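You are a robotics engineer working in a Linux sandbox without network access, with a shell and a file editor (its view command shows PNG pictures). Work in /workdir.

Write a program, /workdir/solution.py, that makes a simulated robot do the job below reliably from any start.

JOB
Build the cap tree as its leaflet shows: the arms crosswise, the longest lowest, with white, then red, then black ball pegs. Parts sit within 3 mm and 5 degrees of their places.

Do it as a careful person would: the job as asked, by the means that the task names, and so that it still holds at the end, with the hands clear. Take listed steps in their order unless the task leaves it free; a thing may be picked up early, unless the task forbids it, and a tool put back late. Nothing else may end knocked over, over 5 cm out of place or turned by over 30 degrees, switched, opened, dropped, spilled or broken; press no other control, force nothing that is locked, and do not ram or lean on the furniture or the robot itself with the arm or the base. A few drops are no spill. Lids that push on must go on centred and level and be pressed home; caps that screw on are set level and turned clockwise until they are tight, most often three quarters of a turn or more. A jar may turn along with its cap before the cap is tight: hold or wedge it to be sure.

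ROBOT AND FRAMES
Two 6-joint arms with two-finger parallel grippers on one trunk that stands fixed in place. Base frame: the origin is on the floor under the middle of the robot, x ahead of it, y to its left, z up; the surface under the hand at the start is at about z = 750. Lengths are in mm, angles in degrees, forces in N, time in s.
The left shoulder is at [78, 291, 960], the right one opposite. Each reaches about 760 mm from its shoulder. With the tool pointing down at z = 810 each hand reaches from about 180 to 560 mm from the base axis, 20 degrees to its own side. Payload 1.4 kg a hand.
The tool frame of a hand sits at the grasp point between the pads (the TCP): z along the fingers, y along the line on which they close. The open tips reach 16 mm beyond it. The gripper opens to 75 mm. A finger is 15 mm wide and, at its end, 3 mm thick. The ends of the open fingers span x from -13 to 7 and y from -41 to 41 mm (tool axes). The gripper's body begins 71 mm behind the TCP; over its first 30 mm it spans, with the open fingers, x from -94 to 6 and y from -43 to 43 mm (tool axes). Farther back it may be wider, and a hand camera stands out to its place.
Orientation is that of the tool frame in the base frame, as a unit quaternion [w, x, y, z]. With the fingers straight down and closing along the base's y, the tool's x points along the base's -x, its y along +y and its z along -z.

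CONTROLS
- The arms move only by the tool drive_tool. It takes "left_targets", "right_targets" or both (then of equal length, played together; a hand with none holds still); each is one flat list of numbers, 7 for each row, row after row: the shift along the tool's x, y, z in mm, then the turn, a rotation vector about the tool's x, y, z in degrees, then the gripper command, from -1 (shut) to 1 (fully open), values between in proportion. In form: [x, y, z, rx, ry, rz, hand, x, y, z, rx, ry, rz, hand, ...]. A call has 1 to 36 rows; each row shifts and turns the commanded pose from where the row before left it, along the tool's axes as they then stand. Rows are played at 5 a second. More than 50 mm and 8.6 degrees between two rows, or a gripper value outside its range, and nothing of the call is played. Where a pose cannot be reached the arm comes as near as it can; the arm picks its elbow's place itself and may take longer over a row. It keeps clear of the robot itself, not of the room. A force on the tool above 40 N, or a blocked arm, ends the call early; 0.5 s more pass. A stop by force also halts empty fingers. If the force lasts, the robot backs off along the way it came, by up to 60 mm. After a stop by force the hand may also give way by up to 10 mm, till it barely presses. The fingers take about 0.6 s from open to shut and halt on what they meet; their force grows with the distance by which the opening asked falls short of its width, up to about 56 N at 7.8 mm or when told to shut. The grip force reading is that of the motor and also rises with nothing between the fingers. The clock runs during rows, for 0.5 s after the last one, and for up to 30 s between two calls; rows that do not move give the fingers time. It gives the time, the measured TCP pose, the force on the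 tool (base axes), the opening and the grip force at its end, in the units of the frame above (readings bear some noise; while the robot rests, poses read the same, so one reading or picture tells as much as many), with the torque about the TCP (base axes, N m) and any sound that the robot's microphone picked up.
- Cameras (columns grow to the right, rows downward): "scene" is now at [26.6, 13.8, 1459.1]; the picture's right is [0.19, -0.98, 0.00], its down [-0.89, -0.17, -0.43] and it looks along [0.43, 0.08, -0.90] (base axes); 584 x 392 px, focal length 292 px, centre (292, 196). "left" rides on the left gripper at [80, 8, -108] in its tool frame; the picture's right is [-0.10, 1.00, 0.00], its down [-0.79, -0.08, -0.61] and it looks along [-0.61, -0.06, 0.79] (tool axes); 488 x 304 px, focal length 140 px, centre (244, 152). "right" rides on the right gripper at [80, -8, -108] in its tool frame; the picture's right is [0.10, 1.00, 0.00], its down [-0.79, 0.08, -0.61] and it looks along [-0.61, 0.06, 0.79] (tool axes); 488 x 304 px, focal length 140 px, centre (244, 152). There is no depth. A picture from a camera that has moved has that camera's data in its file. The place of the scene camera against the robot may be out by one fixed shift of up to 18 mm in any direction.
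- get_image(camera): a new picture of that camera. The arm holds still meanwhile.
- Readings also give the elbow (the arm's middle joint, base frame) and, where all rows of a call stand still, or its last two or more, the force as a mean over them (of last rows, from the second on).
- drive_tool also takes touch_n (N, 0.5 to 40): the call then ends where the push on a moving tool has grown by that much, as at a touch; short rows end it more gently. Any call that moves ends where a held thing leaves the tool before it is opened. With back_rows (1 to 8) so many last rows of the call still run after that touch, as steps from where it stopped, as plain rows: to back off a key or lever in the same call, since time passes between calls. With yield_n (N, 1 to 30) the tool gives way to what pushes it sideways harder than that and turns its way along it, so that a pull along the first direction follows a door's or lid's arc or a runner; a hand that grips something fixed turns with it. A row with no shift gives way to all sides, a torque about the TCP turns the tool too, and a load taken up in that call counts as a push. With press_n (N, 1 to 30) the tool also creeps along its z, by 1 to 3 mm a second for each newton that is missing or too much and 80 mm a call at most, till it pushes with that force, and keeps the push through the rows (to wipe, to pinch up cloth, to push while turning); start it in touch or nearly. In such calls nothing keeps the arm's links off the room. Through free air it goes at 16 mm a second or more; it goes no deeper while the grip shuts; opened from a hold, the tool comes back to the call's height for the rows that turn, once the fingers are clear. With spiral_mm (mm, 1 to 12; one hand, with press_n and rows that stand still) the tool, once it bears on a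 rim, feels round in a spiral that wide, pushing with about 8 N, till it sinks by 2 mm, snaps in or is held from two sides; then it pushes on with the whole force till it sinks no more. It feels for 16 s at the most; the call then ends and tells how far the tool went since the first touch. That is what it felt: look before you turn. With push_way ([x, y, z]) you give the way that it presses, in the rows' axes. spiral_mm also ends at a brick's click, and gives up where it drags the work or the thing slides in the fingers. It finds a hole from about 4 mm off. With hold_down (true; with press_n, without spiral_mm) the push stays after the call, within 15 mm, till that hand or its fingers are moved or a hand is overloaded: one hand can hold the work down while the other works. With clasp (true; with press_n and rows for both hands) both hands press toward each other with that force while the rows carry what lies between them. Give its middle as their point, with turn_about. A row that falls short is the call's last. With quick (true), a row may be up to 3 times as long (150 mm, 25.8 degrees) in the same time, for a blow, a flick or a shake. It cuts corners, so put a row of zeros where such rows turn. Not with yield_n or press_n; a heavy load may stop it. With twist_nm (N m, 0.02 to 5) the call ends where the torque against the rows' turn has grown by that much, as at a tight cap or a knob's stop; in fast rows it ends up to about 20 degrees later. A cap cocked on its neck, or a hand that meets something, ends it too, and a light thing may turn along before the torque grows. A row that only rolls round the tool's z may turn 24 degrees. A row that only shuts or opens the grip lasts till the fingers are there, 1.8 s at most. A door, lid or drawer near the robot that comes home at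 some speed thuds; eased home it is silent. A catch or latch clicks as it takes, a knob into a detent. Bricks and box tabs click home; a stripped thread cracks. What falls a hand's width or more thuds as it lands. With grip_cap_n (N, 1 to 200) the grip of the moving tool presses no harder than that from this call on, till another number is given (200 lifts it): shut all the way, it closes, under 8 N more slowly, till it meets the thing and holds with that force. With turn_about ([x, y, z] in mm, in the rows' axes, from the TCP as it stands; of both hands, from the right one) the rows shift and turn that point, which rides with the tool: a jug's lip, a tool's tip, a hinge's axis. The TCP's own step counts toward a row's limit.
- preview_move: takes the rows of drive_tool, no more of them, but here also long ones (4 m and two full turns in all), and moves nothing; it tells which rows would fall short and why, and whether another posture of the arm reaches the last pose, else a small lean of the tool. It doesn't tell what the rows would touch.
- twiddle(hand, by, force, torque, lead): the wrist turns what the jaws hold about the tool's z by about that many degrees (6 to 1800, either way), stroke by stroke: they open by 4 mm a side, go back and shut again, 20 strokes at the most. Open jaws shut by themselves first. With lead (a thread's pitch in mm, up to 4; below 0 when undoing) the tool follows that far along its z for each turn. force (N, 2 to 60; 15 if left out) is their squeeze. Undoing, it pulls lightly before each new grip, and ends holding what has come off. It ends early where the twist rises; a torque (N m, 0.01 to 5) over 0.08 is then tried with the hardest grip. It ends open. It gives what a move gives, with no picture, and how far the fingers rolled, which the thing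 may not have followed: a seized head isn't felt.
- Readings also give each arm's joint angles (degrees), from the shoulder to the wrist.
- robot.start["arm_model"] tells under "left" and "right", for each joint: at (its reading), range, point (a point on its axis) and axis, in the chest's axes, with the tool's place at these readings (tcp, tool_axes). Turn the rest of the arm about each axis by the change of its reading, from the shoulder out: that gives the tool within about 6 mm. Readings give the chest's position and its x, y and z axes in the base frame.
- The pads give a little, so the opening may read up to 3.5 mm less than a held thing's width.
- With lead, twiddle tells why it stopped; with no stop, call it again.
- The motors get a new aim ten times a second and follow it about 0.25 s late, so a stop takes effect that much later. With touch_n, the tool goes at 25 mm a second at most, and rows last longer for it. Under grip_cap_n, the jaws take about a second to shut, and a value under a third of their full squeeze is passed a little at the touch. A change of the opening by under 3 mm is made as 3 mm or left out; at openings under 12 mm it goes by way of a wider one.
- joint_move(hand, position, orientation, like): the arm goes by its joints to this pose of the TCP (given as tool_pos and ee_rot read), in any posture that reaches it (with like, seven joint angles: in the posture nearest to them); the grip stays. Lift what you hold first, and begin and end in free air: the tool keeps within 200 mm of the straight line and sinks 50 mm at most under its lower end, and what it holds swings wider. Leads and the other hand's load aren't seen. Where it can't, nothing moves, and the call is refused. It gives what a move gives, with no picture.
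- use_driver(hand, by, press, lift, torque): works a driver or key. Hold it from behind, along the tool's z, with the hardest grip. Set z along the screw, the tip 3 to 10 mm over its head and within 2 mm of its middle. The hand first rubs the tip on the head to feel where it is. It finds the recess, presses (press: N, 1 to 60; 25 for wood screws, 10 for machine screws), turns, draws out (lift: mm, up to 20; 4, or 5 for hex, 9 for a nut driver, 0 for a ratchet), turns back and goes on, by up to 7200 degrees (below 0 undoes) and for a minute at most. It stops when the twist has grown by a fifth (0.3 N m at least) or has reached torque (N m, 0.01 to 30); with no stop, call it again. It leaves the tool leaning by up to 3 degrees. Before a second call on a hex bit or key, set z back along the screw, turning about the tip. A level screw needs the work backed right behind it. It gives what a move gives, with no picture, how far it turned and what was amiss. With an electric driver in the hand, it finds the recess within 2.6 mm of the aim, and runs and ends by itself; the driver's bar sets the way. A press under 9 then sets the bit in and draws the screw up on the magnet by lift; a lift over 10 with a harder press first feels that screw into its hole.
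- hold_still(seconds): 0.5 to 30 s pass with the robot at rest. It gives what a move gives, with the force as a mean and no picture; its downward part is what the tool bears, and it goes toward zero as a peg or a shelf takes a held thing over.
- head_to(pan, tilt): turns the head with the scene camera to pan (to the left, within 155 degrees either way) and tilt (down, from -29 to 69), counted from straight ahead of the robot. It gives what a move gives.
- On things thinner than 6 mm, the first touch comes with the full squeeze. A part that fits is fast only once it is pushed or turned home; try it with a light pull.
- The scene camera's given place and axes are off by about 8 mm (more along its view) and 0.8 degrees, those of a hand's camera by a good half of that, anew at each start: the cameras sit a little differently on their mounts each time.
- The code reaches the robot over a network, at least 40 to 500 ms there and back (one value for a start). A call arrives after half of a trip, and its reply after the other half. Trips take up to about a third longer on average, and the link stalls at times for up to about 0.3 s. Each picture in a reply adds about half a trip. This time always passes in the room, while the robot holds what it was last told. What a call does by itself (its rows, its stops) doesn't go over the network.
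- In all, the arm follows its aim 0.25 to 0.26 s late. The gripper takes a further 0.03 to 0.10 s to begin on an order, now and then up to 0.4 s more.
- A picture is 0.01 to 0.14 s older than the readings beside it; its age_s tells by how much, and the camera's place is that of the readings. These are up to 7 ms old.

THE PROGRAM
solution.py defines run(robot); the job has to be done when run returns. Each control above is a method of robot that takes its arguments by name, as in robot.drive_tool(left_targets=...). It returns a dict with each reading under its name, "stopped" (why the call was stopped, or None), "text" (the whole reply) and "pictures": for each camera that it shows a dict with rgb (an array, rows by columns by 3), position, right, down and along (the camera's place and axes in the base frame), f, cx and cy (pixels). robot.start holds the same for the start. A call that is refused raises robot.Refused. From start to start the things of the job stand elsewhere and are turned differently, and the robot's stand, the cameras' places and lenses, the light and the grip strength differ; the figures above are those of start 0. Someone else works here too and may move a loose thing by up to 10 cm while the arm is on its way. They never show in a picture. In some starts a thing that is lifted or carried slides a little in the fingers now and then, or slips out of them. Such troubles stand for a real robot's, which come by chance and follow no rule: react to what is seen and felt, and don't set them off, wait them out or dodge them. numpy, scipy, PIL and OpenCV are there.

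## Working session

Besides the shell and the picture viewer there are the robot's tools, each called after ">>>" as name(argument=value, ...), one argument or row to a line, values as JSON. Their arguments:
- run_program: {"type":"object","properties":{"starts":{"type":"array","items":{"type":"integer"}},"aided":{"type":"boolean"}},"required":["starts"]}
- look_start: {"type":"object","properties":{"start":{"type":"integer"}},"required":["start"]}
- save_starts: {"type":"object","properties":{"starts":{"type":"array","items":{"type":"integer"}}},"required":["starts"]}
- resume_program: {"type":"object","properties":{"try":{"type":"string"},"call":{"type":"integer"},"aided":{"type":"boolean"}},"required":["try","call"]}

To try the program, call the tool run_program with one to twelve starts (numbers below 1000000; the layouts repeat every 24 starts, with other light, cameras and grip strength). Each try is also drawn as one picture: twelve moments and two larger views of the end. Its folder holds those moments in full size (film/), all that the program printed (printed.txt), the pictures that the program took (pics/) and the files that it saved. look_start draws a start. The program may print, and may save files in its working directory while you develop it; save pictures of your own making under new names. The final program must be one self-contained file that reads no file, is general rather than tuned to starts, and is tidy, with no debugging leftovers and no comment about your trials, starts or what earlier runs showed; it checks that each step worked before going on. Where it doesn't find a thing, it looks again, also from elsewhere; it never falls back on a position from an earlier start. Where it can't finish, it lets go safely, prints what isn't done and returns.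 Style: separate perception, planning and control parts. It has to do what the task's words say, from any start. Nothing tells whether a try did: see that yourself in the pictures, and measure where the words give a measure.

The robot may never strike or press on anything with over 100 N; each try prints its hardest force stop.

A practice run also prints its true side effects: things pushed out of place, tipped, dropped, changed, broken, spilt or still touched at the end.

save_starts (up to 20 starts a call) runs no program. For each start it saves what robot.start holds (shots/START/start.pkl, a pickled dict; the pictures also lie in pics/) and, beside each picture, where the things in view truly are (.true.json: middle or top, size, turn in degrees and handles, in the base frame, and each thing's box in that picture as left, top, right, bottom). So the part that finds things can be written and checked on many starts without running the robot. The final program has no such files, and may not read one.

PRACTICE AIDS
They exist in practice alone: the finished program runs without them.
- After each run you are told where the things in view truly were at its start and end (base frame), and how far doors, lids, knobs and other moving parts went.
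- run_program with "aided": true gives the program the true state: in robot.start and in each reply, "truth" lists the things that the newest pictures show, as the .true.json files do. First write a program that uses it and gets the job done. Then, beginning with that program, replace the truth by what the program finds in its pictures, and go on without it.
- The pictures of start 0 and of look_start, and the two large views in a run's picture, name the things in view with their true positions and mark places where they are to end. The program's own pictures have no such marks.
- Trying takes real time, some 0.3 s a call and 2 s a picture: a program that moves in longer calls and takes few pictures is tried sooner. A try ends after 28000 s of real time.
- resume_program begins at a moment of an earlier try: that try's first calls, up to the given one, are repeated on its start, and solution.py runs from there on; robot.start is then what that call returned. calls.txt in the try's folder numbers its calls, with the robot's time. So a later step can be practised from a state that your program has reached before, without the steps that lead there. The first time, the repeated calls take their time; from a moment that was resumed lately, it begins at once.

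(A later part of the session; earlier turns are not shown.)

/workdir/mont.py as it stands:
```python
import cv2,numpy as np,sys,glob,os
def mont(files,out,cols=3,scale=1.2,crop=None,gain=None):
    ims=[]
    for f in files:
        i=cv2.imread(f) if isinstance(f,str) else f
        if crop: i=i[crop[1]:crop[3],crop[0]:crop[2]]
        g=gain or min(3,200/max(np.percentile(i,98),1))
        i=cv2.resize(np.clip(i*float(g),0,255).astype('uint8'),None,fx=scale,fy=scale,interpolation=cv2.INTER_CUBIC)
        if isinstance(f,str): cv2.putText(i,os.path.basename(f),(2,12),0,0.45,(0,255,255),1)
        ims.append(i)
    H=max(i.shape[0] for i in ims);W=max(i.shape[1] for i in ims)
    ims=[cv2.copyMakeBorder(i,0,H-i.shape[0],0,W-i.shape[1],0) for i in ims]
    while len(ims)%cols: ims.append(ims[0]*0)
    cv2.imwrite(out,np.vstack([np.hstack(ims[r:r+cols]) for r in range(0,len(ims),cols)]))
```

View /workdir/m.png

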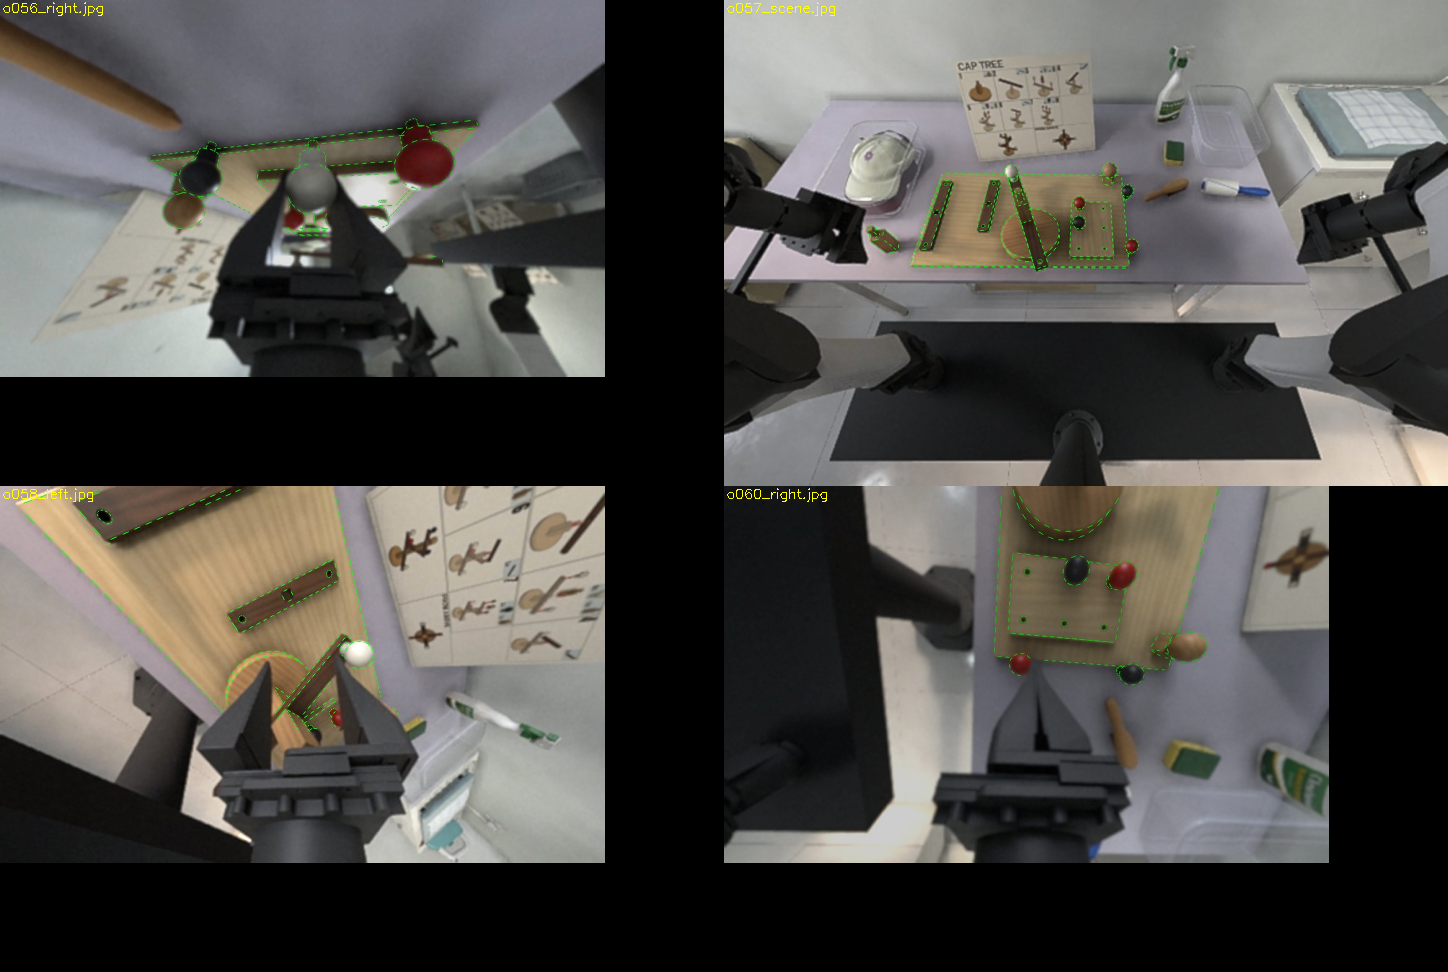

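```bash
cd /workdir && cat src/g_room.py
```

```text
# =============================================================================
# Planning: free room and paths through it
# =============================================================================

JOINT_REACH = np.array([8.0, 8, 7, 4, 3.5, 3])
FAR = 60.0
PARKED = {hand: inverse(hand, pose(tool_axes(-20 * side, 20), [250, 440 * side, 1000])) for hand, side in SIDE.items()}


def other(hand):
    return "right" if hand == "left" else "left"


class Space:
    """Distances to the nearest obstacle, on a grid over the table."""

    CELL, CORNER = 7.0, np.array([-20.0, -700, TABLE_Z])

    def __init__(self):
        self.cells = np.moveaxis(np.indices((124, 201, 66), np.float32), 0, -1) * self.CELL + np.float32(self.CORNER)
        self.fixed = np.full(self.cells.shape[:3], 200, np.float32)
        self.patches, self.shunned = {}, []

    def aversion(self, hand, T):
        """A cost for tool poses (..., 4, 4) near those at which this hand has had trouble."""
        cost = np.zeros(T.shape[:-2])
        for S in (S for name, S in self.shunned if name == hand):
            apart = norm(T[..., :3, 3] - S[:3, 3], axis=-1) / 70, norm(T[..., :3, :3] - S[:3, :3], axis=(-2, -1)) / 0.7
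            cost += 3 * np.exp(-apart[0] ** 2 - apart[1] ** 2)
        return cost

    def set_clutter(self, clutter):
        """Clutter is mapped generously, so some way into it still counts as a near miss."""
        distance = clutter.distance(self.cells) + 3
        self.fixed = np.float32(np.maximum(distance, distance / 3 + 4))
        for T in clutter.boxes:
            near = norm(self.cells - T[:3, 3], axis=-1) < CLEAR_BOX.radius + 150
            self.fixed[near] = np.minimum(self.fixed[near], CLEAR_BOX.distance(apply(inv(T), self.cells[near])))

    def field(self, bodies):
        field = self.fixed.copy()
        if len(self.patches) > 60:
            self.patches.clear()
        for body in bodies:
            key = body.name, body.T.round(1).tobytes()
            if key not in self.patches:
                corners = (apply(body.T, np.vstack(body.shape.hulls)) - self.CORNER) / self.CELL
                ends = np.maximum(np.int32([corners.min(0), corners.max(0)]) + [[-12], [14]], 0)
                region = tuple(map(slice, *ends))
                self.patches[key] = region, np.float32(body.distance(self.cells[region]) - 1)
            region, distance = self.patches[key]
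            field[region] = np.minimum(field[region], distance)
        return field


class Room:
    """The room as one hand finds it: among these bodies, with an opening and perhaps a load.

    The other arm is taken to be at the joint angles `beside`, or else parked.
    """

    def __init__(self, belief, space, bodies, hand, opening, load=None, beside=None):
        self.belief, self.hand, self.load = belief, hand, load
        self.board = next(body for body in bodies if body.kind == "board")
        self.field = space.field([body for body in bodies if body is not self.board])
        spheres = gripper_spheres(opening)
        self.points, self.radii = spheres[:, :3], spheres[:, 3] + np.clip(-spheres[:, 2] / 14, 0, 6)
        self.guard = spheres[:, 3] + np.where(spheres[:, 2] > -70, 20, 9)
        beside = PARKED[other(hand)] if beside is None else beside
        self.neighbour, self.bulk = self._bulk(*belief.arm(other(hand), beside))

    @staticmethod
    def _bulk(T, places, axes):
        """A few large spheres that hold a whole arm."""
        centres, radii = link_spheres(places, axes)
        hand = np.array([[-44, 0, -110], [-25, 0, -35], [70, 0, -118]]) @ np.swapaxes(T[..., :3, :3], -1, -2)
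        return np.concatenate([centres, hand + T[..., None, :3, 3]], -2), np.r_[radii, 70, 62, 40] + 4

    def distance(self, points):
        """How far points are from all but the table and the board."""
        index = np.moveaxis((points - Space.CORNER) / Space.CELL, -1, 0)
        return map_coordinates(self.field, index, order=1, mode="nearest")

    def gaps(self, points, radii):
        """Room around spheres. The flat ground may come closer, and overlaps count several times."""
        solid, ground = self.distance(points) - radii, points[..., 2] - TABLE_Z - radii
        low = ground < 50
        ground[low] = np.minimum(ground[low], self.board.distance(points[low]) - np.broadcast_to(radii, low.shape)[low])
        return np.minimum(np.minimum(solid, 3 * solid), np.minimum(ground + 6, 4 * ground))

    def _off_the_trunk(self, q):
        """Room to the zone that the robot keeps free round its trunk, which goes by the joints' readings."""
        T, places, axes = forward(self.hand, q)
        centres, radii = link_spheres(places, axes)
        skin = apply(self.load[1], self.load[0].skin[::6]) if self.load else np.zeros((0, 3))
        points = np.concatenate([place_points(T, np.vstack([self.points, skin])), centres[:, :7]], 1)
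        distance, near = np.full(points.shape[:2], 200.0), points[..., 0] < 230
        distance[near] = TRUNK.distance(points[near])
        return 3 * (distance - np.r_[self.guard, np.full(len(skin), 15), radii[:7] + 4])

    def clearance(self, q):
        """The least room (mm) around arm, gripper and load, for each row of joint angles."""
        T, places, axes = self.belief.arm(self.hand, q)
        centres, radii = link_spheres(places, axes)
        bulk, sizes = self._bulk(T, places, axes)
        parts = [self.gaps(place_points(T, self.points), self.radii), self.gaps(centres[:, :7], radii[:7] + 4),
                 (norm(bulk[:, :, None] - self.neighbour, axis=-1) - self.bulk).min(2) - sizes, self._off_the_trunk(q)]
        if self.load:
            shape, held = self.load
            links = (centres - T[:, None, :3, 3]) @ T[:, :3, :3]
            skin = place_points(T @ held, shape.skin[::2])
            parts += [shape.distance(apply(inv(held), links)) - radii + 15, self.gaps(skin, 3),
                      (norm(skin[:, ::4, None] - self.neighbour, axis=-1) - self.bulk).min(2)]
        return np.where(joint_margin(q) > 1, np.min([part.min(1) for part in parts], 0), -FAR)

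    def cover(self, point, eyes):
        """How badly the point is hidden from each of the eyes: 1 by things, 3 by the robot's chest."""
        beam = point + np.linspace(0.25, 0.9, 12)[:, None] * (eyes[:, None] - point)
        return np.maximum(self.distance(beam).min(1) < 4, 3 * CHEST.blocks(eyes, point - 15 * Z, -CHEST_MARGIN))

    def route(self, start, goal):
        """Joint angles along a free way between two postures, or None."""
        ways = (self._route(start, goal, want, seed) for seed, want in enumerate((22, 18, 13, 9)))
        return next((way for way in ways if way is not None), None)

    def _route(self, start, goal, want, seed):
        ends = np.array([start, goal])
        at_ends = np.minimum(self.clearance(ends) - 2, want)

        def need(q):
            away = norm((q[:, None] - ends) * JOINT_REACH, axis=-1)
            return np.minimum((at_ends + np.maximum(away - 10, 0) * want / 220).min(1), want)

        def stretch(a, b):
            return np.linspace(a, b, int(norm((b - a) * JOINT_REACH) / 14) + 2)

        def snag(a, b):
            """A posture on the straight way between two that has too little room, or None."""
            q = stretch(a, b)
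            for part in (q[::5], q):
                spare = self.clearance(part) - need(part)
                if spare.min() < 0:
                    return part[spare.argmin()]
            return None

        if snag(start, goal) is None:
            return stretch(start, goal)
        nodes = self._waypoints(ends, np.random.default_rng(seed), seed > 0)
        nodes = np.vstack([ends, nodes[self.clearance(nodes) >= need(nodes)]])
        length = norm((nodes[:, None] - nodes) * JOINT_REACH, axis=-1)
        cost, free = length ** 1.2 + 30, np.zeros(length.shape, bool)
        for _ in range(700):
            before = dijkstra(cost, indices=0, return_predecessors=True)[1]
            if before[1] < 0:
                break
            way = [1]
            while way[-1]:
                way.append(before[way[-1]])
            for a, b in zip(way, way[1:]):
                tight = None if free[a, b] else snag(nodes[a], nodes[b])
                if tight is not None:
                    # Other ways that pass this posture closely are less likely to be free.
                    away = norm((nodes - tight) * JOINT_REACH, axis=-1)
                    cost[(away[:, None] + away - length < 15) & ~free] *= 1.15
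                    cost[a, b] = cost[b, a] = 0
                    break
                free[a, b] = free[b, a] = True
            else:
                return np.vstack([stretch(nodes[b], nodes[a]) for a, b in zip(way, way[1:])][::-1])
        return None

    def _waypoints(self, ends, rng, thorough):
        """Postures up and back from both ends, and scattered between them; if `thorough`, also all round them."""
        backed, around = [], []
        for T in self.belief.arm(self.hand, ends)[0]:
            inward = unit((SHOULDER[self.hand] - T[:3, 3]) * [1, 1, 0])
            backed += [shifted(T, up * Z + back * way) for up in (0, 50, 110, 190) for back in (0, 60, 140)
                       for way in (-T[:3, 2], inward)]
            steps = rng.normal([0, 0, 25, 0, 0, 0], [45, 45, 30, 4, 4, 4], (500, 6)) * rng.uniform(0.4, 2, (500, 1))
            q = self.belief.joints_for(self.hand, np.array([twist(step, T[:3, 3]) @ T for step in steps]))
            around += list(q[self.clearance(q) > 8][:70]) if thorough else []
        backed = np.unique(np.vstack([ends, self.belief.joints_for(self.hand, np.array(backed))]), axis=0)
        backed = np.vstack([backed[joint_margin(backed) > 2], *around])
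        a, b = backed[rng.integers(len(backed), size=(2, 160))]
        mixed = a + rng.random((160, 1)) * (b - a) + rng.normal(size=(160, 6)) * 14 + [0, -10, 0, 0, 0, 0]
        return np.vstack([backed, mixed])

    def vantage(self, point, distance, slope, start, avoid=()):
        """Postures from which the hand's camera looks down at the point by about `slope`, best first.

        Views along the lines from the `avoid` places are shunned.
        """
        R = np.array([tool_axes(heading, tilt) @ rot(lean * X) for heading in range(0, 360, 15)
                      for tilt in (-25, -10, 5, 20, 35, 50, 65) for lean in (-25, 0, 25)])
        sight = R @ unit(np.array([-0.25, 0, 1]))
        eyes = point - distance * sight
        q = self.belief.joints_for(self.hand, poses(R, eyes - R @ CAMERA_PLACE))
        good = np.flatnonzero((joint_margin(q) > 6) & (sight[:, 2] < -0.3))
        q, sight = q[good], sight[good]
        if not len(q):
            return q
        cost = norm((q - start) * JOINT_REACH, axis=1) / 400 + 2 * self.cover(point, eyes[good])
        cost += ((np.degrees(np.arcsin(-sight[:, 2])) - slope) / 20) ** 2
        for eye in avoid:
            cost += 3 * np.maximum(np.abs(sight @ unit(point - eye)) - 0.5, 0) ** 2 / 0.2
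        q = q[np.argsort(cost)[:120]]
        return q[self.clearance(q) > 20]
```

```bash
cd /workdir && n=$(grep -n "did not stay" runs/027_start23/log.txt | head -1 | cut -d: -f1); sed -n "$((n-82)),$((n))p" runs/027_start23/log.txt | grep -v "^look\|recapture\|^play right 1 \|in hand" | cut -c1-150
```

```text
play right 3 {} lag [ 1.4  1.  -1.6  0.2 -0.2  0.2] F [ 0.2 -0.4  0. ] gap 35.90 False
play right 3 {} lag [ 1.5  1.4 -1.1  0.1 -0.1  0.3] F [ 1.5 -1.6 -2.4] gap 35.90 False
   held black peg [ 358.5 -337.1  793. ] tilt 72 err [-10.1  -0.1  -0.4  -0.   -0.1]
   local black peg [ 45.  -45.    0.2]
play right 36 {} lag [ 1.6 -0.1  0.7  0.3 -0.2  0.8] F [1.5 0.2 0.4] gap 35.90 False
play right 31 {} lag [-1.1 -0.5  2.4  0.4  0.2  0.5] F [-2.2 -1.1 -2.9] gap 35.90 False
   watch black peg off [ 1.9 -1.6 58.9 -0.7 -0.3  0. ] bt 0.4 true 0 relerr [ 1.2 -0.3  0.6  2.1 -0.6]
play right 4 {} lag [-1.2  0.1  2.6  0.7  0.1  0.5] F [3.4 1.7 1.1] gap 35.90 False
   watch black peg off [-1.4 -0.1 22.7 -0.2  0.2  0. ] bt 0.4 true 0 relerr [ 0.1 -0.2  0.4  2.   0.2]
   watch black peg off [-0.4 -1.9 15.9  0.  -0.1 -0. ] bt 0.4 true 0 relerr [ 0.1 -0.1  0.6  2.  -1.1]
   ready black peg off [ 0.3 -0.7 16.   0.2 -0.1 -0. ] bt 0.4 true 0 relerr [-0.2  1.   0.7  2.  -1.1]
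play right 4 {} lag [ 0.2 -0.8  0.2  0.3  0.2  0.4] F [-1.8 -1.4 -1.3] gap 35.90 False
   probe black peg off [ 0.2  0.5  8.8  0.1  0.1 -0. ] bt 0.4 true 4 relerr [-2.8 -0.4  1.5  1.   3.1]
   watch black peg off [ 1.9 -1.  13.6 -3.3  0.7  0. ] bt 3.5 true 4 relerr [-1.  -1.3  1.   1.2 -0.1]
MISS black peg 0 0 0
   rim black peg off [ 1.9 -0.2 13.1 -3.3  0.7  0. ] bt 3.5 true 4 relerr [-1.  -0.5  0.6  1.2 -0. ]
play right 3 {} lag [-0.9 -0.9  1.6  0.4  0.2  0.5] F [-2.1 -0.7 -3.1] gap 35.90 False
   watch black peg off [ 0.2 -1.4 16.7  0.1 -0.1 -0. ] bt 0.5 true 0 relerr [-0.8  0.8 -0.7  1.1 -1. ]
   ready black peg off [ 1.1 -0.1 16.7 -0.1  0.   0. ] bt 0.5 true 0 relerr [-0.9  2.2  0.3  1.1 -1. ]
play right 4 {} lag [ 0.4 -0.   1.5  0.7 -0.1  0.5] F [1.6 0.7 2.1] gap 35.90 False
   probe black peg off [-1.2 -1.6  6.9 -0.3  0.1  0. ] bt 0.5 true 4 relerr [-0.7 -0.7  1.4  2.1  4.1]
   watch black peg off [-1.  -2.8 11.7 -3.9  1.1  0. ] bt 3.9 true 4 relerr [-0.2 -1.4  0.5  1.7  0.6]
MISS black peg 0 0 0
   rim black peg off [-1.  -2.8 11.7 -3.9  1.1  0. ] bt 3.9 true 4 relerr [-0.2 -1.4  0.5  1.7  0.6]
play right 3 {} lag [-0.4 -0.1  1.1  0.4  0.2  0.5] F [-2.1 -0.6 -2.4] gap 35.90 False
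   watch black peg off [-1.4 -2.6 16.8  0.2 -0.  -0. ] bt 0.3 true 0 relerr [-0.5  0.7 -0.5  2.1 -1. ]
   ready black peg off [ 1.  -3.2 17.6  0.1 -0.4 -0. ] bt 0.3 true 0 relerr [-0.3  1.2  0.2  2.1 -1.2]
play right 5 {} lag [-0.4  0.2  0.6  0.5  0.3  0.4] F [1.1 1.7 3. ] gap 35.90 False
   probe black peg off [-0.2 -3.9  6.8 -0.3  0.2  0. ] bt 0.3 true 5 relerr [-1.6 -1.9  1.4  1.1  5.2]
   watch black peg off [-1.2 -4.3  3.2  1.4 -0.8 -0. ] bt 2.0 true 6 relerr [-2.8 -2.4  0.4  0.1  4.4]
play right 3 {} lag [ 1.4  0.2 -0.5 -0.1 -0.2  0.6] F [-2.2 -3.6  2.9] gap 35.90 False
   lower -0.50 1.41
   down black peg off [-2.1  0.1  1.3  0.5  0.6 -0. ] bt 2.0 true 7 relerr [-4.   0.4  0.6  0.1  6.1]
play right 3 {} lag [ 1.3  0.1  0.6  0.4 -0.1  0.7] F [-1.3 -1.2 -0.5] gap 55.90 False
play right 6 {} lag [ 0.2 -0.8  1.6  0.2  0.1  0.7] F [-2.2 -0.1 -2.7] gap 55.90 False
   after black peg off [-1.3 -0.3  2.7 -1.1  1.4  0. ] bt 0.4 true 0 relerr None
TROUBLE the black peg did not stay where it was put
```

```bash
cd /workdir && python3 -c "
from mont import *
d='runs/027_start23/'
mont([d+'o%03d_right.jpg'%n for n in (156,157,158,159)],'m.png',4,1.0,crop=(300,60,680,460))"; n=$(grep -n "does not go into" runs/027_start48/log.txt | head -1 | cut -d: -f1); m=$(grep -n "^MOVE red peg" runs/027_start48/log.txt | head -1 | cut -d: -f1); sed -n "$m,${n}p" runs/027_start48/log.txt | grep "MOVE\|held\|local\|ready\|MISS\|recapture.*True" | cut -c1-130 | head -24; sed -n "$m,${n}p" runs/027_start48/log.txt | grep "^look" | sed -n 5,7p | cut -c1-150
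```

```text
MOVE red peg [391.1 -41.7 801.8] right cost 4.4 direct griptilt 59 op 55 z [-21.  83. -51.] [ 81.  31. -50.]
   recapture red peg here 9.6 0.69 best 16.5 0.77 c0.54 [ 1.5 -2.5 -0.7 -5.3 -1.7 -5.2] True
   held red peg [391.6 -44.  824.2] tilt 6 err [ 2.1 -3.  -0.3  0.   6.5]
   local red peg [-17.6 -72.4   0.2]
   ready red peg off [-1.  -0.4 14.3  0.  -0.  -0. ] bt 0.8 true 0 relerr [-3.6  0.2 -1.6 -0.4 -6.1]
MISS red peg 0 0 0
   ready red peg off [-1.2 -0.3 17.7 -0.   0.2 -0. ] bt 0.4 true 0 relerr [-3.9 -1.6 -1.4 -0.1 -5.8]
MISS red peg 0 0 0
   ready red peg off [-2.6 -0.4 16.4  0.3  0.  -0. ] bt 0.3 true 0 relerr [-2.4 -1.9 -1.6  0.3 -6.1]
MISS red peg -1.80 0 0
   ready red peg off [ 0.5  0.1 17.9  0.1 -0.2  0. ] bt 0.4 true 0 relerr [-6.4 -0.2 -1.1  0.7 -6.2]
MISS red peg 1.80 0 0
   ready red peg off [-2.5  1.8 15.6 -0.2 -0.   0. ] bt 0.4 true 0 relerr [-4.4 -1.4 -1.5  0.2 -5.9]
MISS red peg 0 1.80 2
   ready red peg off [-0.2 -1.6 16.1  0.2 -0.1 -0. ] bt 0.4 true 0 relerr [-4.  -1.  -1.   0.4 -6.2]
MISS red peg 0 -1.80 -2
   ready red peg off [-1.   0.5 17.2  0.3 -0.  -0. ] bt 0.5 true 0 relerr [-4.8 -1.  -1.8  0.6 -6.1]
MISS red peg 0 0 0
   ready red peg off [-4.1 -1.5 16.1  0.   0.1 -0. ] bt 0.4 true 0 relerr [-2.9 -1.7 -0.9 -0.7 -6. ]
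MISS red peg -3.40 0 0
   ready red peg off [ 3.1  0.8 18.4  0.  -0.2  0. ] bt 0.5 true 0 relerr [-3.8 -0.3 -1.7 -0.2 -6.1]
MISS red peg 3.40 0 0
   ready red peg off [-2.  -2.4 16.8  0.3 -0.1 -0. ] bt 0.3 true 0 relerr [-2.9 -0.7 -1.1 -0.5 -6.1]
MISS red peg -1.90 -2 2
look 104 right t1077 reg 0.79 bb:91/99 la:85/96 ma:84/82 bb:84/99 bb:80/90 wp:75/78
look 105 right t1080 reg 0.78 bb:91/99 la:84/99 ma:79/84 bb:90/99 bb:80/95 wp:74/86
look 106 right t1091 reg 0.50 bb:90/99 la:87/73 ma:80/89 sa:83/71 bb:82/98 bb:78/96! wp:81/93
```

View /workdir/m.png

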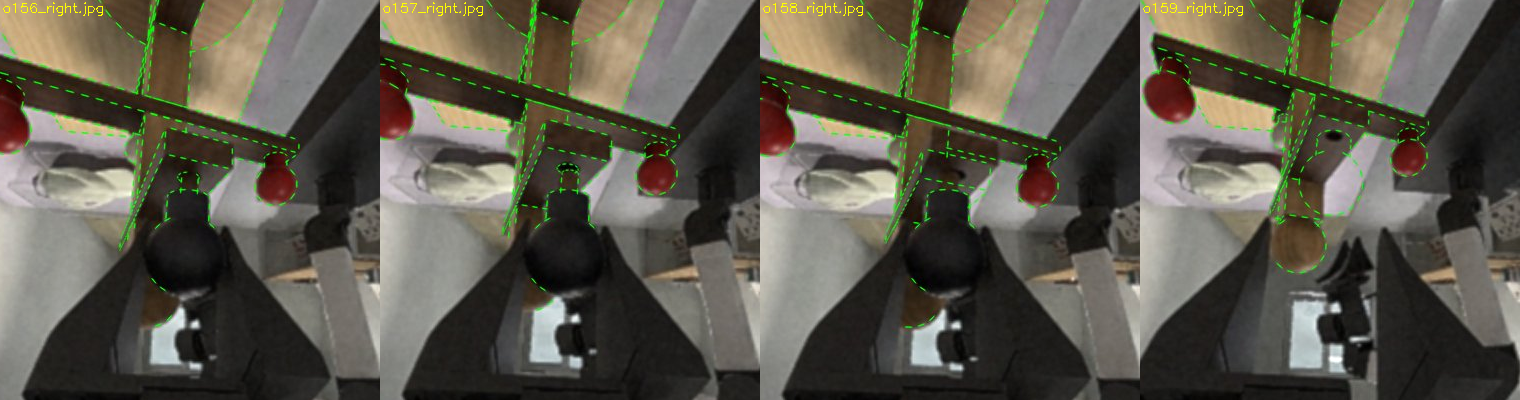

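```bash
cd /workdir && cat t41.py; sed -n '/^class Rehearsal/,$p' src/h_plans.py; sed -n '/^class Fit/,/^def fit_things/p' src/c_vision.py; sed -n '/^def fit_things/,$p' src/c_vision.py
```

```text
from sol import *
import sys,time,glob
for d in sys.argv[1:]:
    B,C,S,_=load_state(d+'/states1.pkl')
    if not B.of_kind('foot'): print(d,'no foot');continue
    foot=B.of_kind('foot')[0];t=time.time()
    try: R=plan_tree(B,S,foot)
    except Exception as e: print(d,'exc',e);continue
    t1=time.time();m=better_stand(B,S,R)
    s=''
    if m.body:
        g=gap_between(foot.T,m.place.T@m.turn@inv(m.turn),foot.centre);s='MOVE %s total %.1f %s turn %.0f griptilt %.0f'%(g,m.cost,m.hand,np.degrees(np.arctan2(m.turn[1,0],m.turn[0,0])),angle(m.grip[:3,2],-Z))
    print(d[5:],'L%d'%(int(d.split('start')[1])%24),foot.T[:2,3],'cost %.1f'%R.cost,' '.join('%.0f'%R.costs[p] for p in R.places),s,'(%.0f+%.0fs)'%(t1-t,time.time()-t1),flush=True)
class Rehearsal:
    """The rest of the build thought through: which part goes where, and which must be fetched early."""

    def __init__(self, belief, space, places):
        self.belief, self.space, self.places = belief, space, [place for place in places if not place.part]
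        self.bodies = [places[0].support if body.kind == "foot" else body for body in belief.bodies]
        self.parts, self.early, self.costs = {}, [], {}
        for name in sorted({place.name for place in self.places}, key=lambda name: (name != "block", name)):
            self._assign(name)
        for place in self.places:
            if self.costs[place] > DETOUR_COST + 3 and self.early:
                self.costs[place] = min(self.costs[place], self._rate(self.parts[place], place)[0])
        self.cost = sum(self.costs.values())

    def planner(self, body, place):
        """A planner for the body among the things as they will stand when the place's turn has come."""
        done = self.places[:self.places.index(place)]
        staying = {"board", "foot"} | {p.name for p in self.places if p not in done and p is not place}
        gone = [self.parts.get(p) for p in done] + self.early
        bodies = [b for b in self.bodies if b not in gone and (b.parent or b.name in staying)]
        ghosts = [Body(p.name, p.T) for p in done]
        for ghost in ghosts:
            ghost.parent = place.support
        return Planner(self.belief, self.space, bodies + ghosts, body)

    def _rate(self, body, place):
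        """The cost of bringing the body to the place in its turn, and whether to fetch it early for that."""
        then = self.planner(body, place)
        takes, puts = [then.take(hand) for hand in SIDE], [then.put(hand, place) for hand in SIDE]
        by_stop = DETOUR_COST + 1 + np.min(puts)
        cost = min(HOPELESS, *((take.min(1) + put.min(1)).min() for take, put in zip(takes, puts)))
        if cost > by_stop:
            cost = min(cost, by_stop + then.least_take())
        if cost > by_stop + 1.5:
            now = Planner(self.belief, self.space, [b for b in self.bodies if b not in self.early], body)
            early = by_stop + 1 + now.least_take()
            if early < cost:
                return early, True
        return cost, False

    def _assign(self, name):
        places = [place for place in self.places if place.name == name]
        parts = [body for body in self.belief.of_kind(name) if body.parent is None]
        rated = {(body, place): self._rate(body, place) for body in parts for place in places}
        pairings = [list(zip(order, places)) for order in permutations(parts)]
        for body, place in min(pairings, key=lambda pairs: sum(rated[pair][0] for pair in pairs)):
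            self.parts[place], self.costs[place] = body, rated[body, place][0]
            self.early += [body] * rated[body, place][1]


def plan_tree(belief, space, foot):
    """The easier of the two ways round in which the tree can stand on this foot."""
    return min((Rehearsal(belief, space, tree_places(foot, heading)) for heading in (0, 90)), key=lambda r: r.cost)


def better_stand(belief, space, plan):
    """A short move of a far foot toward the robot that makes the plan much easier, if there is one."""
    foot, board = plan.places[0].support, belief.of_kind("board")[0]
    planner, best, least = Planner(belief, space, belief.bodies, foot), Move(HOPELESS), plan.cost - FOOT_GAIN
    for yaw in (0, FOOT_TURN, -FOOT_TURN):
        T = shifted(turned(foot.T, yaw, foot.centre), -FOOT_SHIFT * X)
        skin = apply(T, foot.shape.skin)
        room = min(planner.rooms["left"].distance(skin).min(), board.distance(skin + 10 * Z).min())
        if foot.centre[0] > FAR_FOOT and room > 6:
            move = planner.direct(Place(foot.name, board, inv(board.T) @ T))
            cost = move.cost + plan_tree(belief, space, Body(foot.name, T)).cost
            if move.body and cost < least:
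                best, least = move, cost
    return best
class Fit:
    """The motion that lays an outline onto the edges in some views, within a prior covariance.

    `outline(view, motion)` gives the visible pieces after that motion. The result is `motion` and
    its `twist` about the pivot, the views' `information` on it, and `quality`, the matched share.
    """

    def __init__(self, views, outline, pivot, prior, rounds=3):
        L, z = np.linalg.cholesky(prior + 1e-6 * np.eye(6)), np.zeros(6)
        self.quality = self.size = self.score = 0.0
        self.twist, self.motion = np.zeros(6), np.eye(4)
        self.information, self.pull = np.zeros((6, 6)), np.zeros(6)
        for turn in range(rounds):
            edges = [Edges(view, *outline(view, twist(L @ z, pivot))) for view in views]
            weight = np.concatenate([e.weight for e in edges])
            if weight.sum() < 3:
                return
            J = np.vstack([e.jacobian(pivot + (L @ z)[:3]) for e in edges]) @ L
            z, curvature, match = self._solve(edges, weight, J, z, wide=turn == 0)
        back = np.linalg.inv(L)
        self.twist, self.motion = L @ z, twist(L @ z, pivot)
        self.information, self.pull = back.T @ curvature @ back, back.T @ (curvature @ z + z)
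        self.size = weight.sum()
        self.quality = match @ weight / self.size
        self.score = np.log((CLUTTER + match) / (CLUTTER + 0.3)) @ weight - z @ z / 2

    def misfit(self, covariance):
        """How many deviations the fitted twist is from none at all, if this covariance is allowed for."""
        weighted = np.linalg.solve(np.eye(6) + self.information @ covariance, self.information @ self.twist)
        return np.sqrt(max(self.twist @ weighted, 0))

    @staticmethod
    def _solve(edges, w, J, z, wide):
        scatter = np.percentile(norm(J, axis=1), 70) if wide else 0
        peaks = [e.peaks(np.ceil(np.clip(3 * scatter, 4, 45)), 8 if scatter > 2 else 3) for e in edges]
        place, strength = (np.vstack(part) for part in zip(*peaks))
        place = place + (J @ z)[:, None]

        def likeness(guesses, blur):
            return strength * np.exp(-0.5 * (((guesses @ J.T)[..., None] - place) / blur) ** 2)

        def merit(guesses, blur):
            return np.log(CLUTTER + likeness(guesses, blur).max(2)) @ w - 0.5 * (guesses ** 2).sum(1)

        guesses, blurs = z[None], [1.1, 0.9, 0.7, 0.6, 0.5, 0.5]
        if scatter > 0.8:
            blur = np.clip(scatter / 3, 1, 3)
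            guesses = np.random.default_rng(0).normal(size=(int(np.clip(40 * scatter ** 2, 60, 1500)), 6))
            guesses[0] = z
            merits = np.concatenate([merit(part, blur) for part in np.array_split(guesses, 10)])
            guesses, blurs = guesses[np.argsort(-merits)[:20]], np.geomspace(blur, 0.6, 8)
        for blur in blurs:
            share = likeness(guesses, blur)
            share *= (w / blur ** 2)[:, None] / (CLUTTER + share.sum(2, keepdims=True))
            curvature = (J.T * share.sum(2)[:, None]) @ J
            guesses = np.linalg.solve(curvature + np.eye(6), ((share * place).sum(2) @ J)[..., None])[..., 0]
        k = np.argmax(merit(guesses, 0.7))
        return guesses[k], curvature[k], likeness(guesses[k:k + 1], 0.7)[0].max(1)


def fit_things(views, things, pivot, prior, blockers=(), rounds=3):
def fit_things(views, things, pivot, prior, blockers=(), rounds=3):
    """Fit (shape, pose) things that move as one."""
    def outline(view, motion):
        return view.outline([(shape, motion @ T) for shape, T in things], blockers)

    return Fit(views, outline, pivot, prior, rounds)
```

```bash
cd /workdir && ls runs/027_start23/state*; sed -n 1,57p dbg.py | grep -n "^def " ; sed -n '/^class View/,/def project/p' src/c_vision.py | head -30; grep -n "^look 15[2-9]\|probe black" runs/027_start23/log.txt | cut -c1-140; cat rs.py | head -20
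```

```text
runs/027_start23/states1.pkl
runs/027_start23/states10.pkl
runs/027_start23/states11.pkl
runs/027_start23/states12.pkl
runs/027_start23/states13.pkl
runs/027_start23/states14.pkl
runs/027_start23/states15.pkl
runs/027_start23/states16.pkl
runs/027_start23/states17.pkl
runs/027_start23/states18.pkl
runs/027_start23/states2.pkl
runs/027_start23/states3.pkl
runs/027_start23/states4.pkl
runs/027_start23/states5.pkl
runs/027_start23/states6.pkl
runs/027_start23/states7.pkl
runs/027_start23/states8.pkl
runs/027_start23/states9.pkl
runs/027_start23/statet132.pkl
runs/027_start23/statet141.pkl
runs/027_start23/statet159.pkl
runs/027_start23/statet164.pkl
runs/027_start23/statet171.pkl
runs/027_start23/statet176.pkl
runs/027_start23/statet183.pkl
runs/027_start23/statet188.pkl
runs/027_start23/statet195.pkl
runs/027_start23/statet200.pkl
runs/027_start23/statet207.pkl
runs/027_start23/statet212.pkl
runs/027_start23/statet220.pkl
runs/027_start23/statet227.pkl
runs/027_start23/statet232.pkl
runs/027_start23/statet245.pkl
runs/027_start23/statet250.pkl
runs/027_start23/statet255.pkl
runs/027_start23/statet260.pkl
runs/027_start23/statet55.pkl
runs/027_start23/statet9.pkl
2:def draw(view,things,scale=2,crop=None,colour=(0,255,0)):
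11:def true_bodies(things,tilted=False):
20:def note(*a):
25:def truth_of(r):
28:def why(P,hand,q):
36:def explain(P,T,rise=LIFT,own=0):
44:def _ab(b): return b.name[0]+b.kind[0]
45:def _mid(b): return apply(b.T,[0,0,b.shape.height/2])
46:def _yaw(T): return np.degrees(np.arctan2(T[1,0],T[0,0]))
47:def _true(b,L,within=30):
51:def _err(b,L):
55:def debug_trace(e):
class View:
    """A picture, the pose of its camera, and which of its pixels the robot leaves free."""

    def __init__(self, camera, picture):
        self.camera, self.T = camera, camera_pose(picture)
        self.f, self.middle = picture["f"], np.array([picture["cx"], picture["cy"]]) - 0.5
        rgb = np.asarray(picture["rgb"], np.float32)[..., :3]
        level = max(float(np.percentile(rgb, 75)), 10)
        self.light = cv2.GaussianBlur((rgb / level) ** GAMMA, (0, 0), 0.6)
        r, g, b = np.moveaxis(np.log(level * self.light ** (1 / GAMMA) + 2.5), 2, 0)
        self.tones = np.dstack([(r + g + b) / 3, r - g, b - g])
        self.free = np.ones(rgb.shape[:2], np.uint8)
        self.shares, self.fits, self.bare, self.anchor = {}, {}, None, None

    def sort_colours(self, board_tone, board):
        """Make maps of the bare ground, and of how likely each pixel shows each colour of the palette.

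        Sun and shade are told from the bare ground around each pixel, and taken out.
        """
        def haze(image):
            small = cv2.resize(image, None, fx=0.25, fy=0.25, interpolation=cv2.INTER_AREA)
            return cv2.resize(cv2.GaussianBlur(small, (0, 0), 7), self.free.shape[::-1])

        on_board = cv2.GaussianBlur(np.float32(self.depth_map([board]) > 0), (0, 0), 2)
        odds = {"board": np.minimum(2 * on_board, 1) + 0.002, "table": np.minimum(2 - 2 * on_board, 1) + 0.002}
        tones = cv2.GaussianBlur(self.tones, (0, 0), 0.6) - np.float32(board_tone)
        shares = colour_shares(tones, odds, 1.4)
        shaded = shares["black"] * (tones[..., ::2] > SHADE).all(2) * (1 - on_board)
        self.bare = shares["table"] + shaded + shares["board"] + 0.2 * on_board > 0.5
        shaded = np.maximum(shaded, np.minimum(shares["black"], 6 * shares["table"]))
1136:look 152 right t1541 reg 0.79 bb:92/43 la:73/52 ff:78/87 ma:83/59 sa:77/51 bb:89/97 bb:76/80 tt:74/41 rp:80/70 rp:76/80
1143:look 153 right t1546 reg 0.79 bb:91/40 la:73/52 ff:74/81 ma:85/61 sa:77/42 bb:90/97 bb:70/85 tt:85/32 rp:78/70 rp:74/79
1151:   probe black peg off [ 0.2  0.5  8.8  0.1  0.1 -0. ] bt 0.4 true 4 relerr [-2.8 -0.4  1.5  1.   3.1]
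1152:look 154 right t1555 reg 0.73 bb:89/37 la:70/55 ff:72/81 ma:81/62 sa:80/40 bb:90/94 bb:81/77 tt:83/22 rp:82/68 rp:74/78
1160:look 155 right t1563 reg 0.80 bb:87/40 la:72/51 ff:78/83 ma:85/60 sa:80/39 bb:89/94 bb:76/80 tt:75/44 rp:77/71 rp:73/80
1170:   probe black peg off [-1.2 -1.6  6.9 -0.3  0.1  0. ] bt 0.5 true 4 relerr [-0.7 -0.7  1.4  2.1  4.1]
1171:look 156 right t1573 reg 0.72 bb:88/34 la:74/59 ff:75/75 ma:82/64 sa:76/40 bb:89/95 bb:67/82 tt:78/32 rp:76/68 rp:90/77
1179:look 157 right t1581 reg 0.79 bb:88/39 la:73/49 ff:78/84 ma:84/59 sa:79/43 bb:90/96 bb:65/83 tt:78/38 rp:79/73 rp:75/77
1189:   probe black peg off [-0.2 -3.9  6.8 -0.3  0.2  0. ] bt 0.3 true 5 relerr [-1.6 -1.9  1.4  1.1  5.2]
1190:look 158 right t1592 reg 0.72 bb:89/35 la:73/59 ff:72/78 ma:76/61 sa:57/32 bb:89/95 bb:65/48 rp:79/67 rp:83/74
1200:look 159 right t1606 reg 0.73 bb:82/96 la:76/58 ff:76/87 ma:84/57 sa:70/77 bb:88/97 bb:79/90 tt:77/76 rp:73/73 wp:78/70 rp:70/75 bp:47/
1461:   probe black peg off [-0.3  0.7  7.   0.2  0.1  0. ] bt 0.4 true 0 relerr [-0.2  0.4  0.1  1.3 -1.9]
"""replay the first pictures of a run from scratch"""
from rp import *
import sol,sys
def start_belief(run):
    st=pickle.load(open('/workdir/shots/0/start.pkl','rb'))
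    for c in ('scene','left','right'):
        pass
    B=Belief(st);return B
def survey(run,n=5):
    P=pictures(run);B=start_belief(run);tr=Tracker(B);views=[]
    def view(k):
        c,p=picture(P[k])
        for h in SIDE:
            if h!=c: B.moved(h,forward(h,PARKED[h])[0])
        return tr.frame(c,p)
    def take(b): B.add(b,rest_spread(b),tr.board);tr.rest_on_ground(b)
    v=view(0);bd=Body('board',find_board(v));B.add(bd,spread(6,1),('camera','scene'));tr.rest_on_ground(bd);views.append(tr.absorb(v))
    for b in find_parts([v],B.bodies,['foot',*ARM_LENGTH]):
        if b.merit>.6: take(b)
    for k in range(1,n): views.append(tr.absorb(view(k)))
```

```bash
cd /workdir && m=$(grep -n "^MOVE white peg" runs/027_start18/log.txt | head -1 | cut -d: -f1); sed -n "$m,$((m+230))p" runs/027_start18/log.txt | grep "MOVE\|held\|local\|ready\|MISS\|recapture.*True" | cut -c1-115 | head -25;  sed -n "$m,$((m+60))p" runs/027_start18/log.txt | grep "^look" | cut -c1-12 | tr '\n' ' '; python3 -c "
from mont import *
d='runs/027_start48/'
mont([d+'o%03d_right.jpg'%n for n in (101,102,105,110)],'m.png',4,1.0,crop=(300,60,680,460))"
```

```text
MOVE white peg [ 248.7 -183.2  800.3] left cost 0.0 direct griptilt 29 op 55 z [ 10. -49. -87.] [  6. -49. -87.]
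   held white peg [ 247.9 -182.3  821.9] tilt 0 err [-2.6  0.5  0.3  0.   0.5]
   local white peg [74.1 15.9 -0.4]
   ready white peg off [-1.1 -0.2 15.9  0.1 -0.   0. ] bt 0.7 true 0 relerr [ 0.5  1.   0.2 -0.1 -1. ]
MISS white peg 0 0 0
   ready white peg off [-0.7  0.1 15.7  0.1 -0.   0. ] bt 0.5 true 0 relerr [-1.4  2.2  0.1  1.1 -1.1]
MISS white peg 0 0 0
   ready white peg off [-2.5 -1.9 16.5 -0.  -0.1  0. ] bt 0.5 true 0 relerr [ 1.3  1.5 -1.2  0.5 -0.9]
MISS white peg -1.80 0 0
   ready white peg off [ 2.4  0.1 15.7 -0.  -0.   0. ] bt 0.3 true 0 relerr [ 2.3  2.4 -0.7  0.4 -1. ]
MISS white peg 1.80 0 0
   ready white peg off [-1.4  1.5 16.2 -0.   0.1 -0. ] bt 0.5 true 0 relerr [ 1.5  1.9 -1.5  0.5 -1. ]
MISS white peg 0 1.80 2
   ready white peg off [-0.  -2.2 15.  -0.3 -0.1  0. ] bt 0.4 true 0 relerr [ 1.9  1.4 -1.6  0.4 -1.7]
MISS white peg 0 -1.80 -2
   ready white peg off [-0.3 -0.  15.6 -0.   0.1 -0. ] bt 0.4 true 0 relerr [ 1.7  2.3 -1.8  0.4 -0.9]
MISS white peg 0 0 0
   ready white peg off [-3.3 -1.9 15.7 -0.2 -0.   0. ] bt 0.3 true 0 relerr [ 1.6  1.5 -1.6  0.4 -0.8]
MISS white peg -3.40 0 0
   ready white peg off [ 1.9 -0.  16.1 -0.1  0.   0. ] bt 0.5 true 0 relerr [ 2.1  1.3 -1.8  0.1 -1. ]
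MISS white peg 3.40 0 0
   ready white peg off [-1.6 -2.8 15.9  0.1 -0.  -0. ] bt 0.4 true 0 relerr [ 2.5  2.4 -2.2  0.2 -1. ]
look 39 left look 40 left look 41 left look 42 left look 43 left look 44 left look 45 left look 46 left 
```

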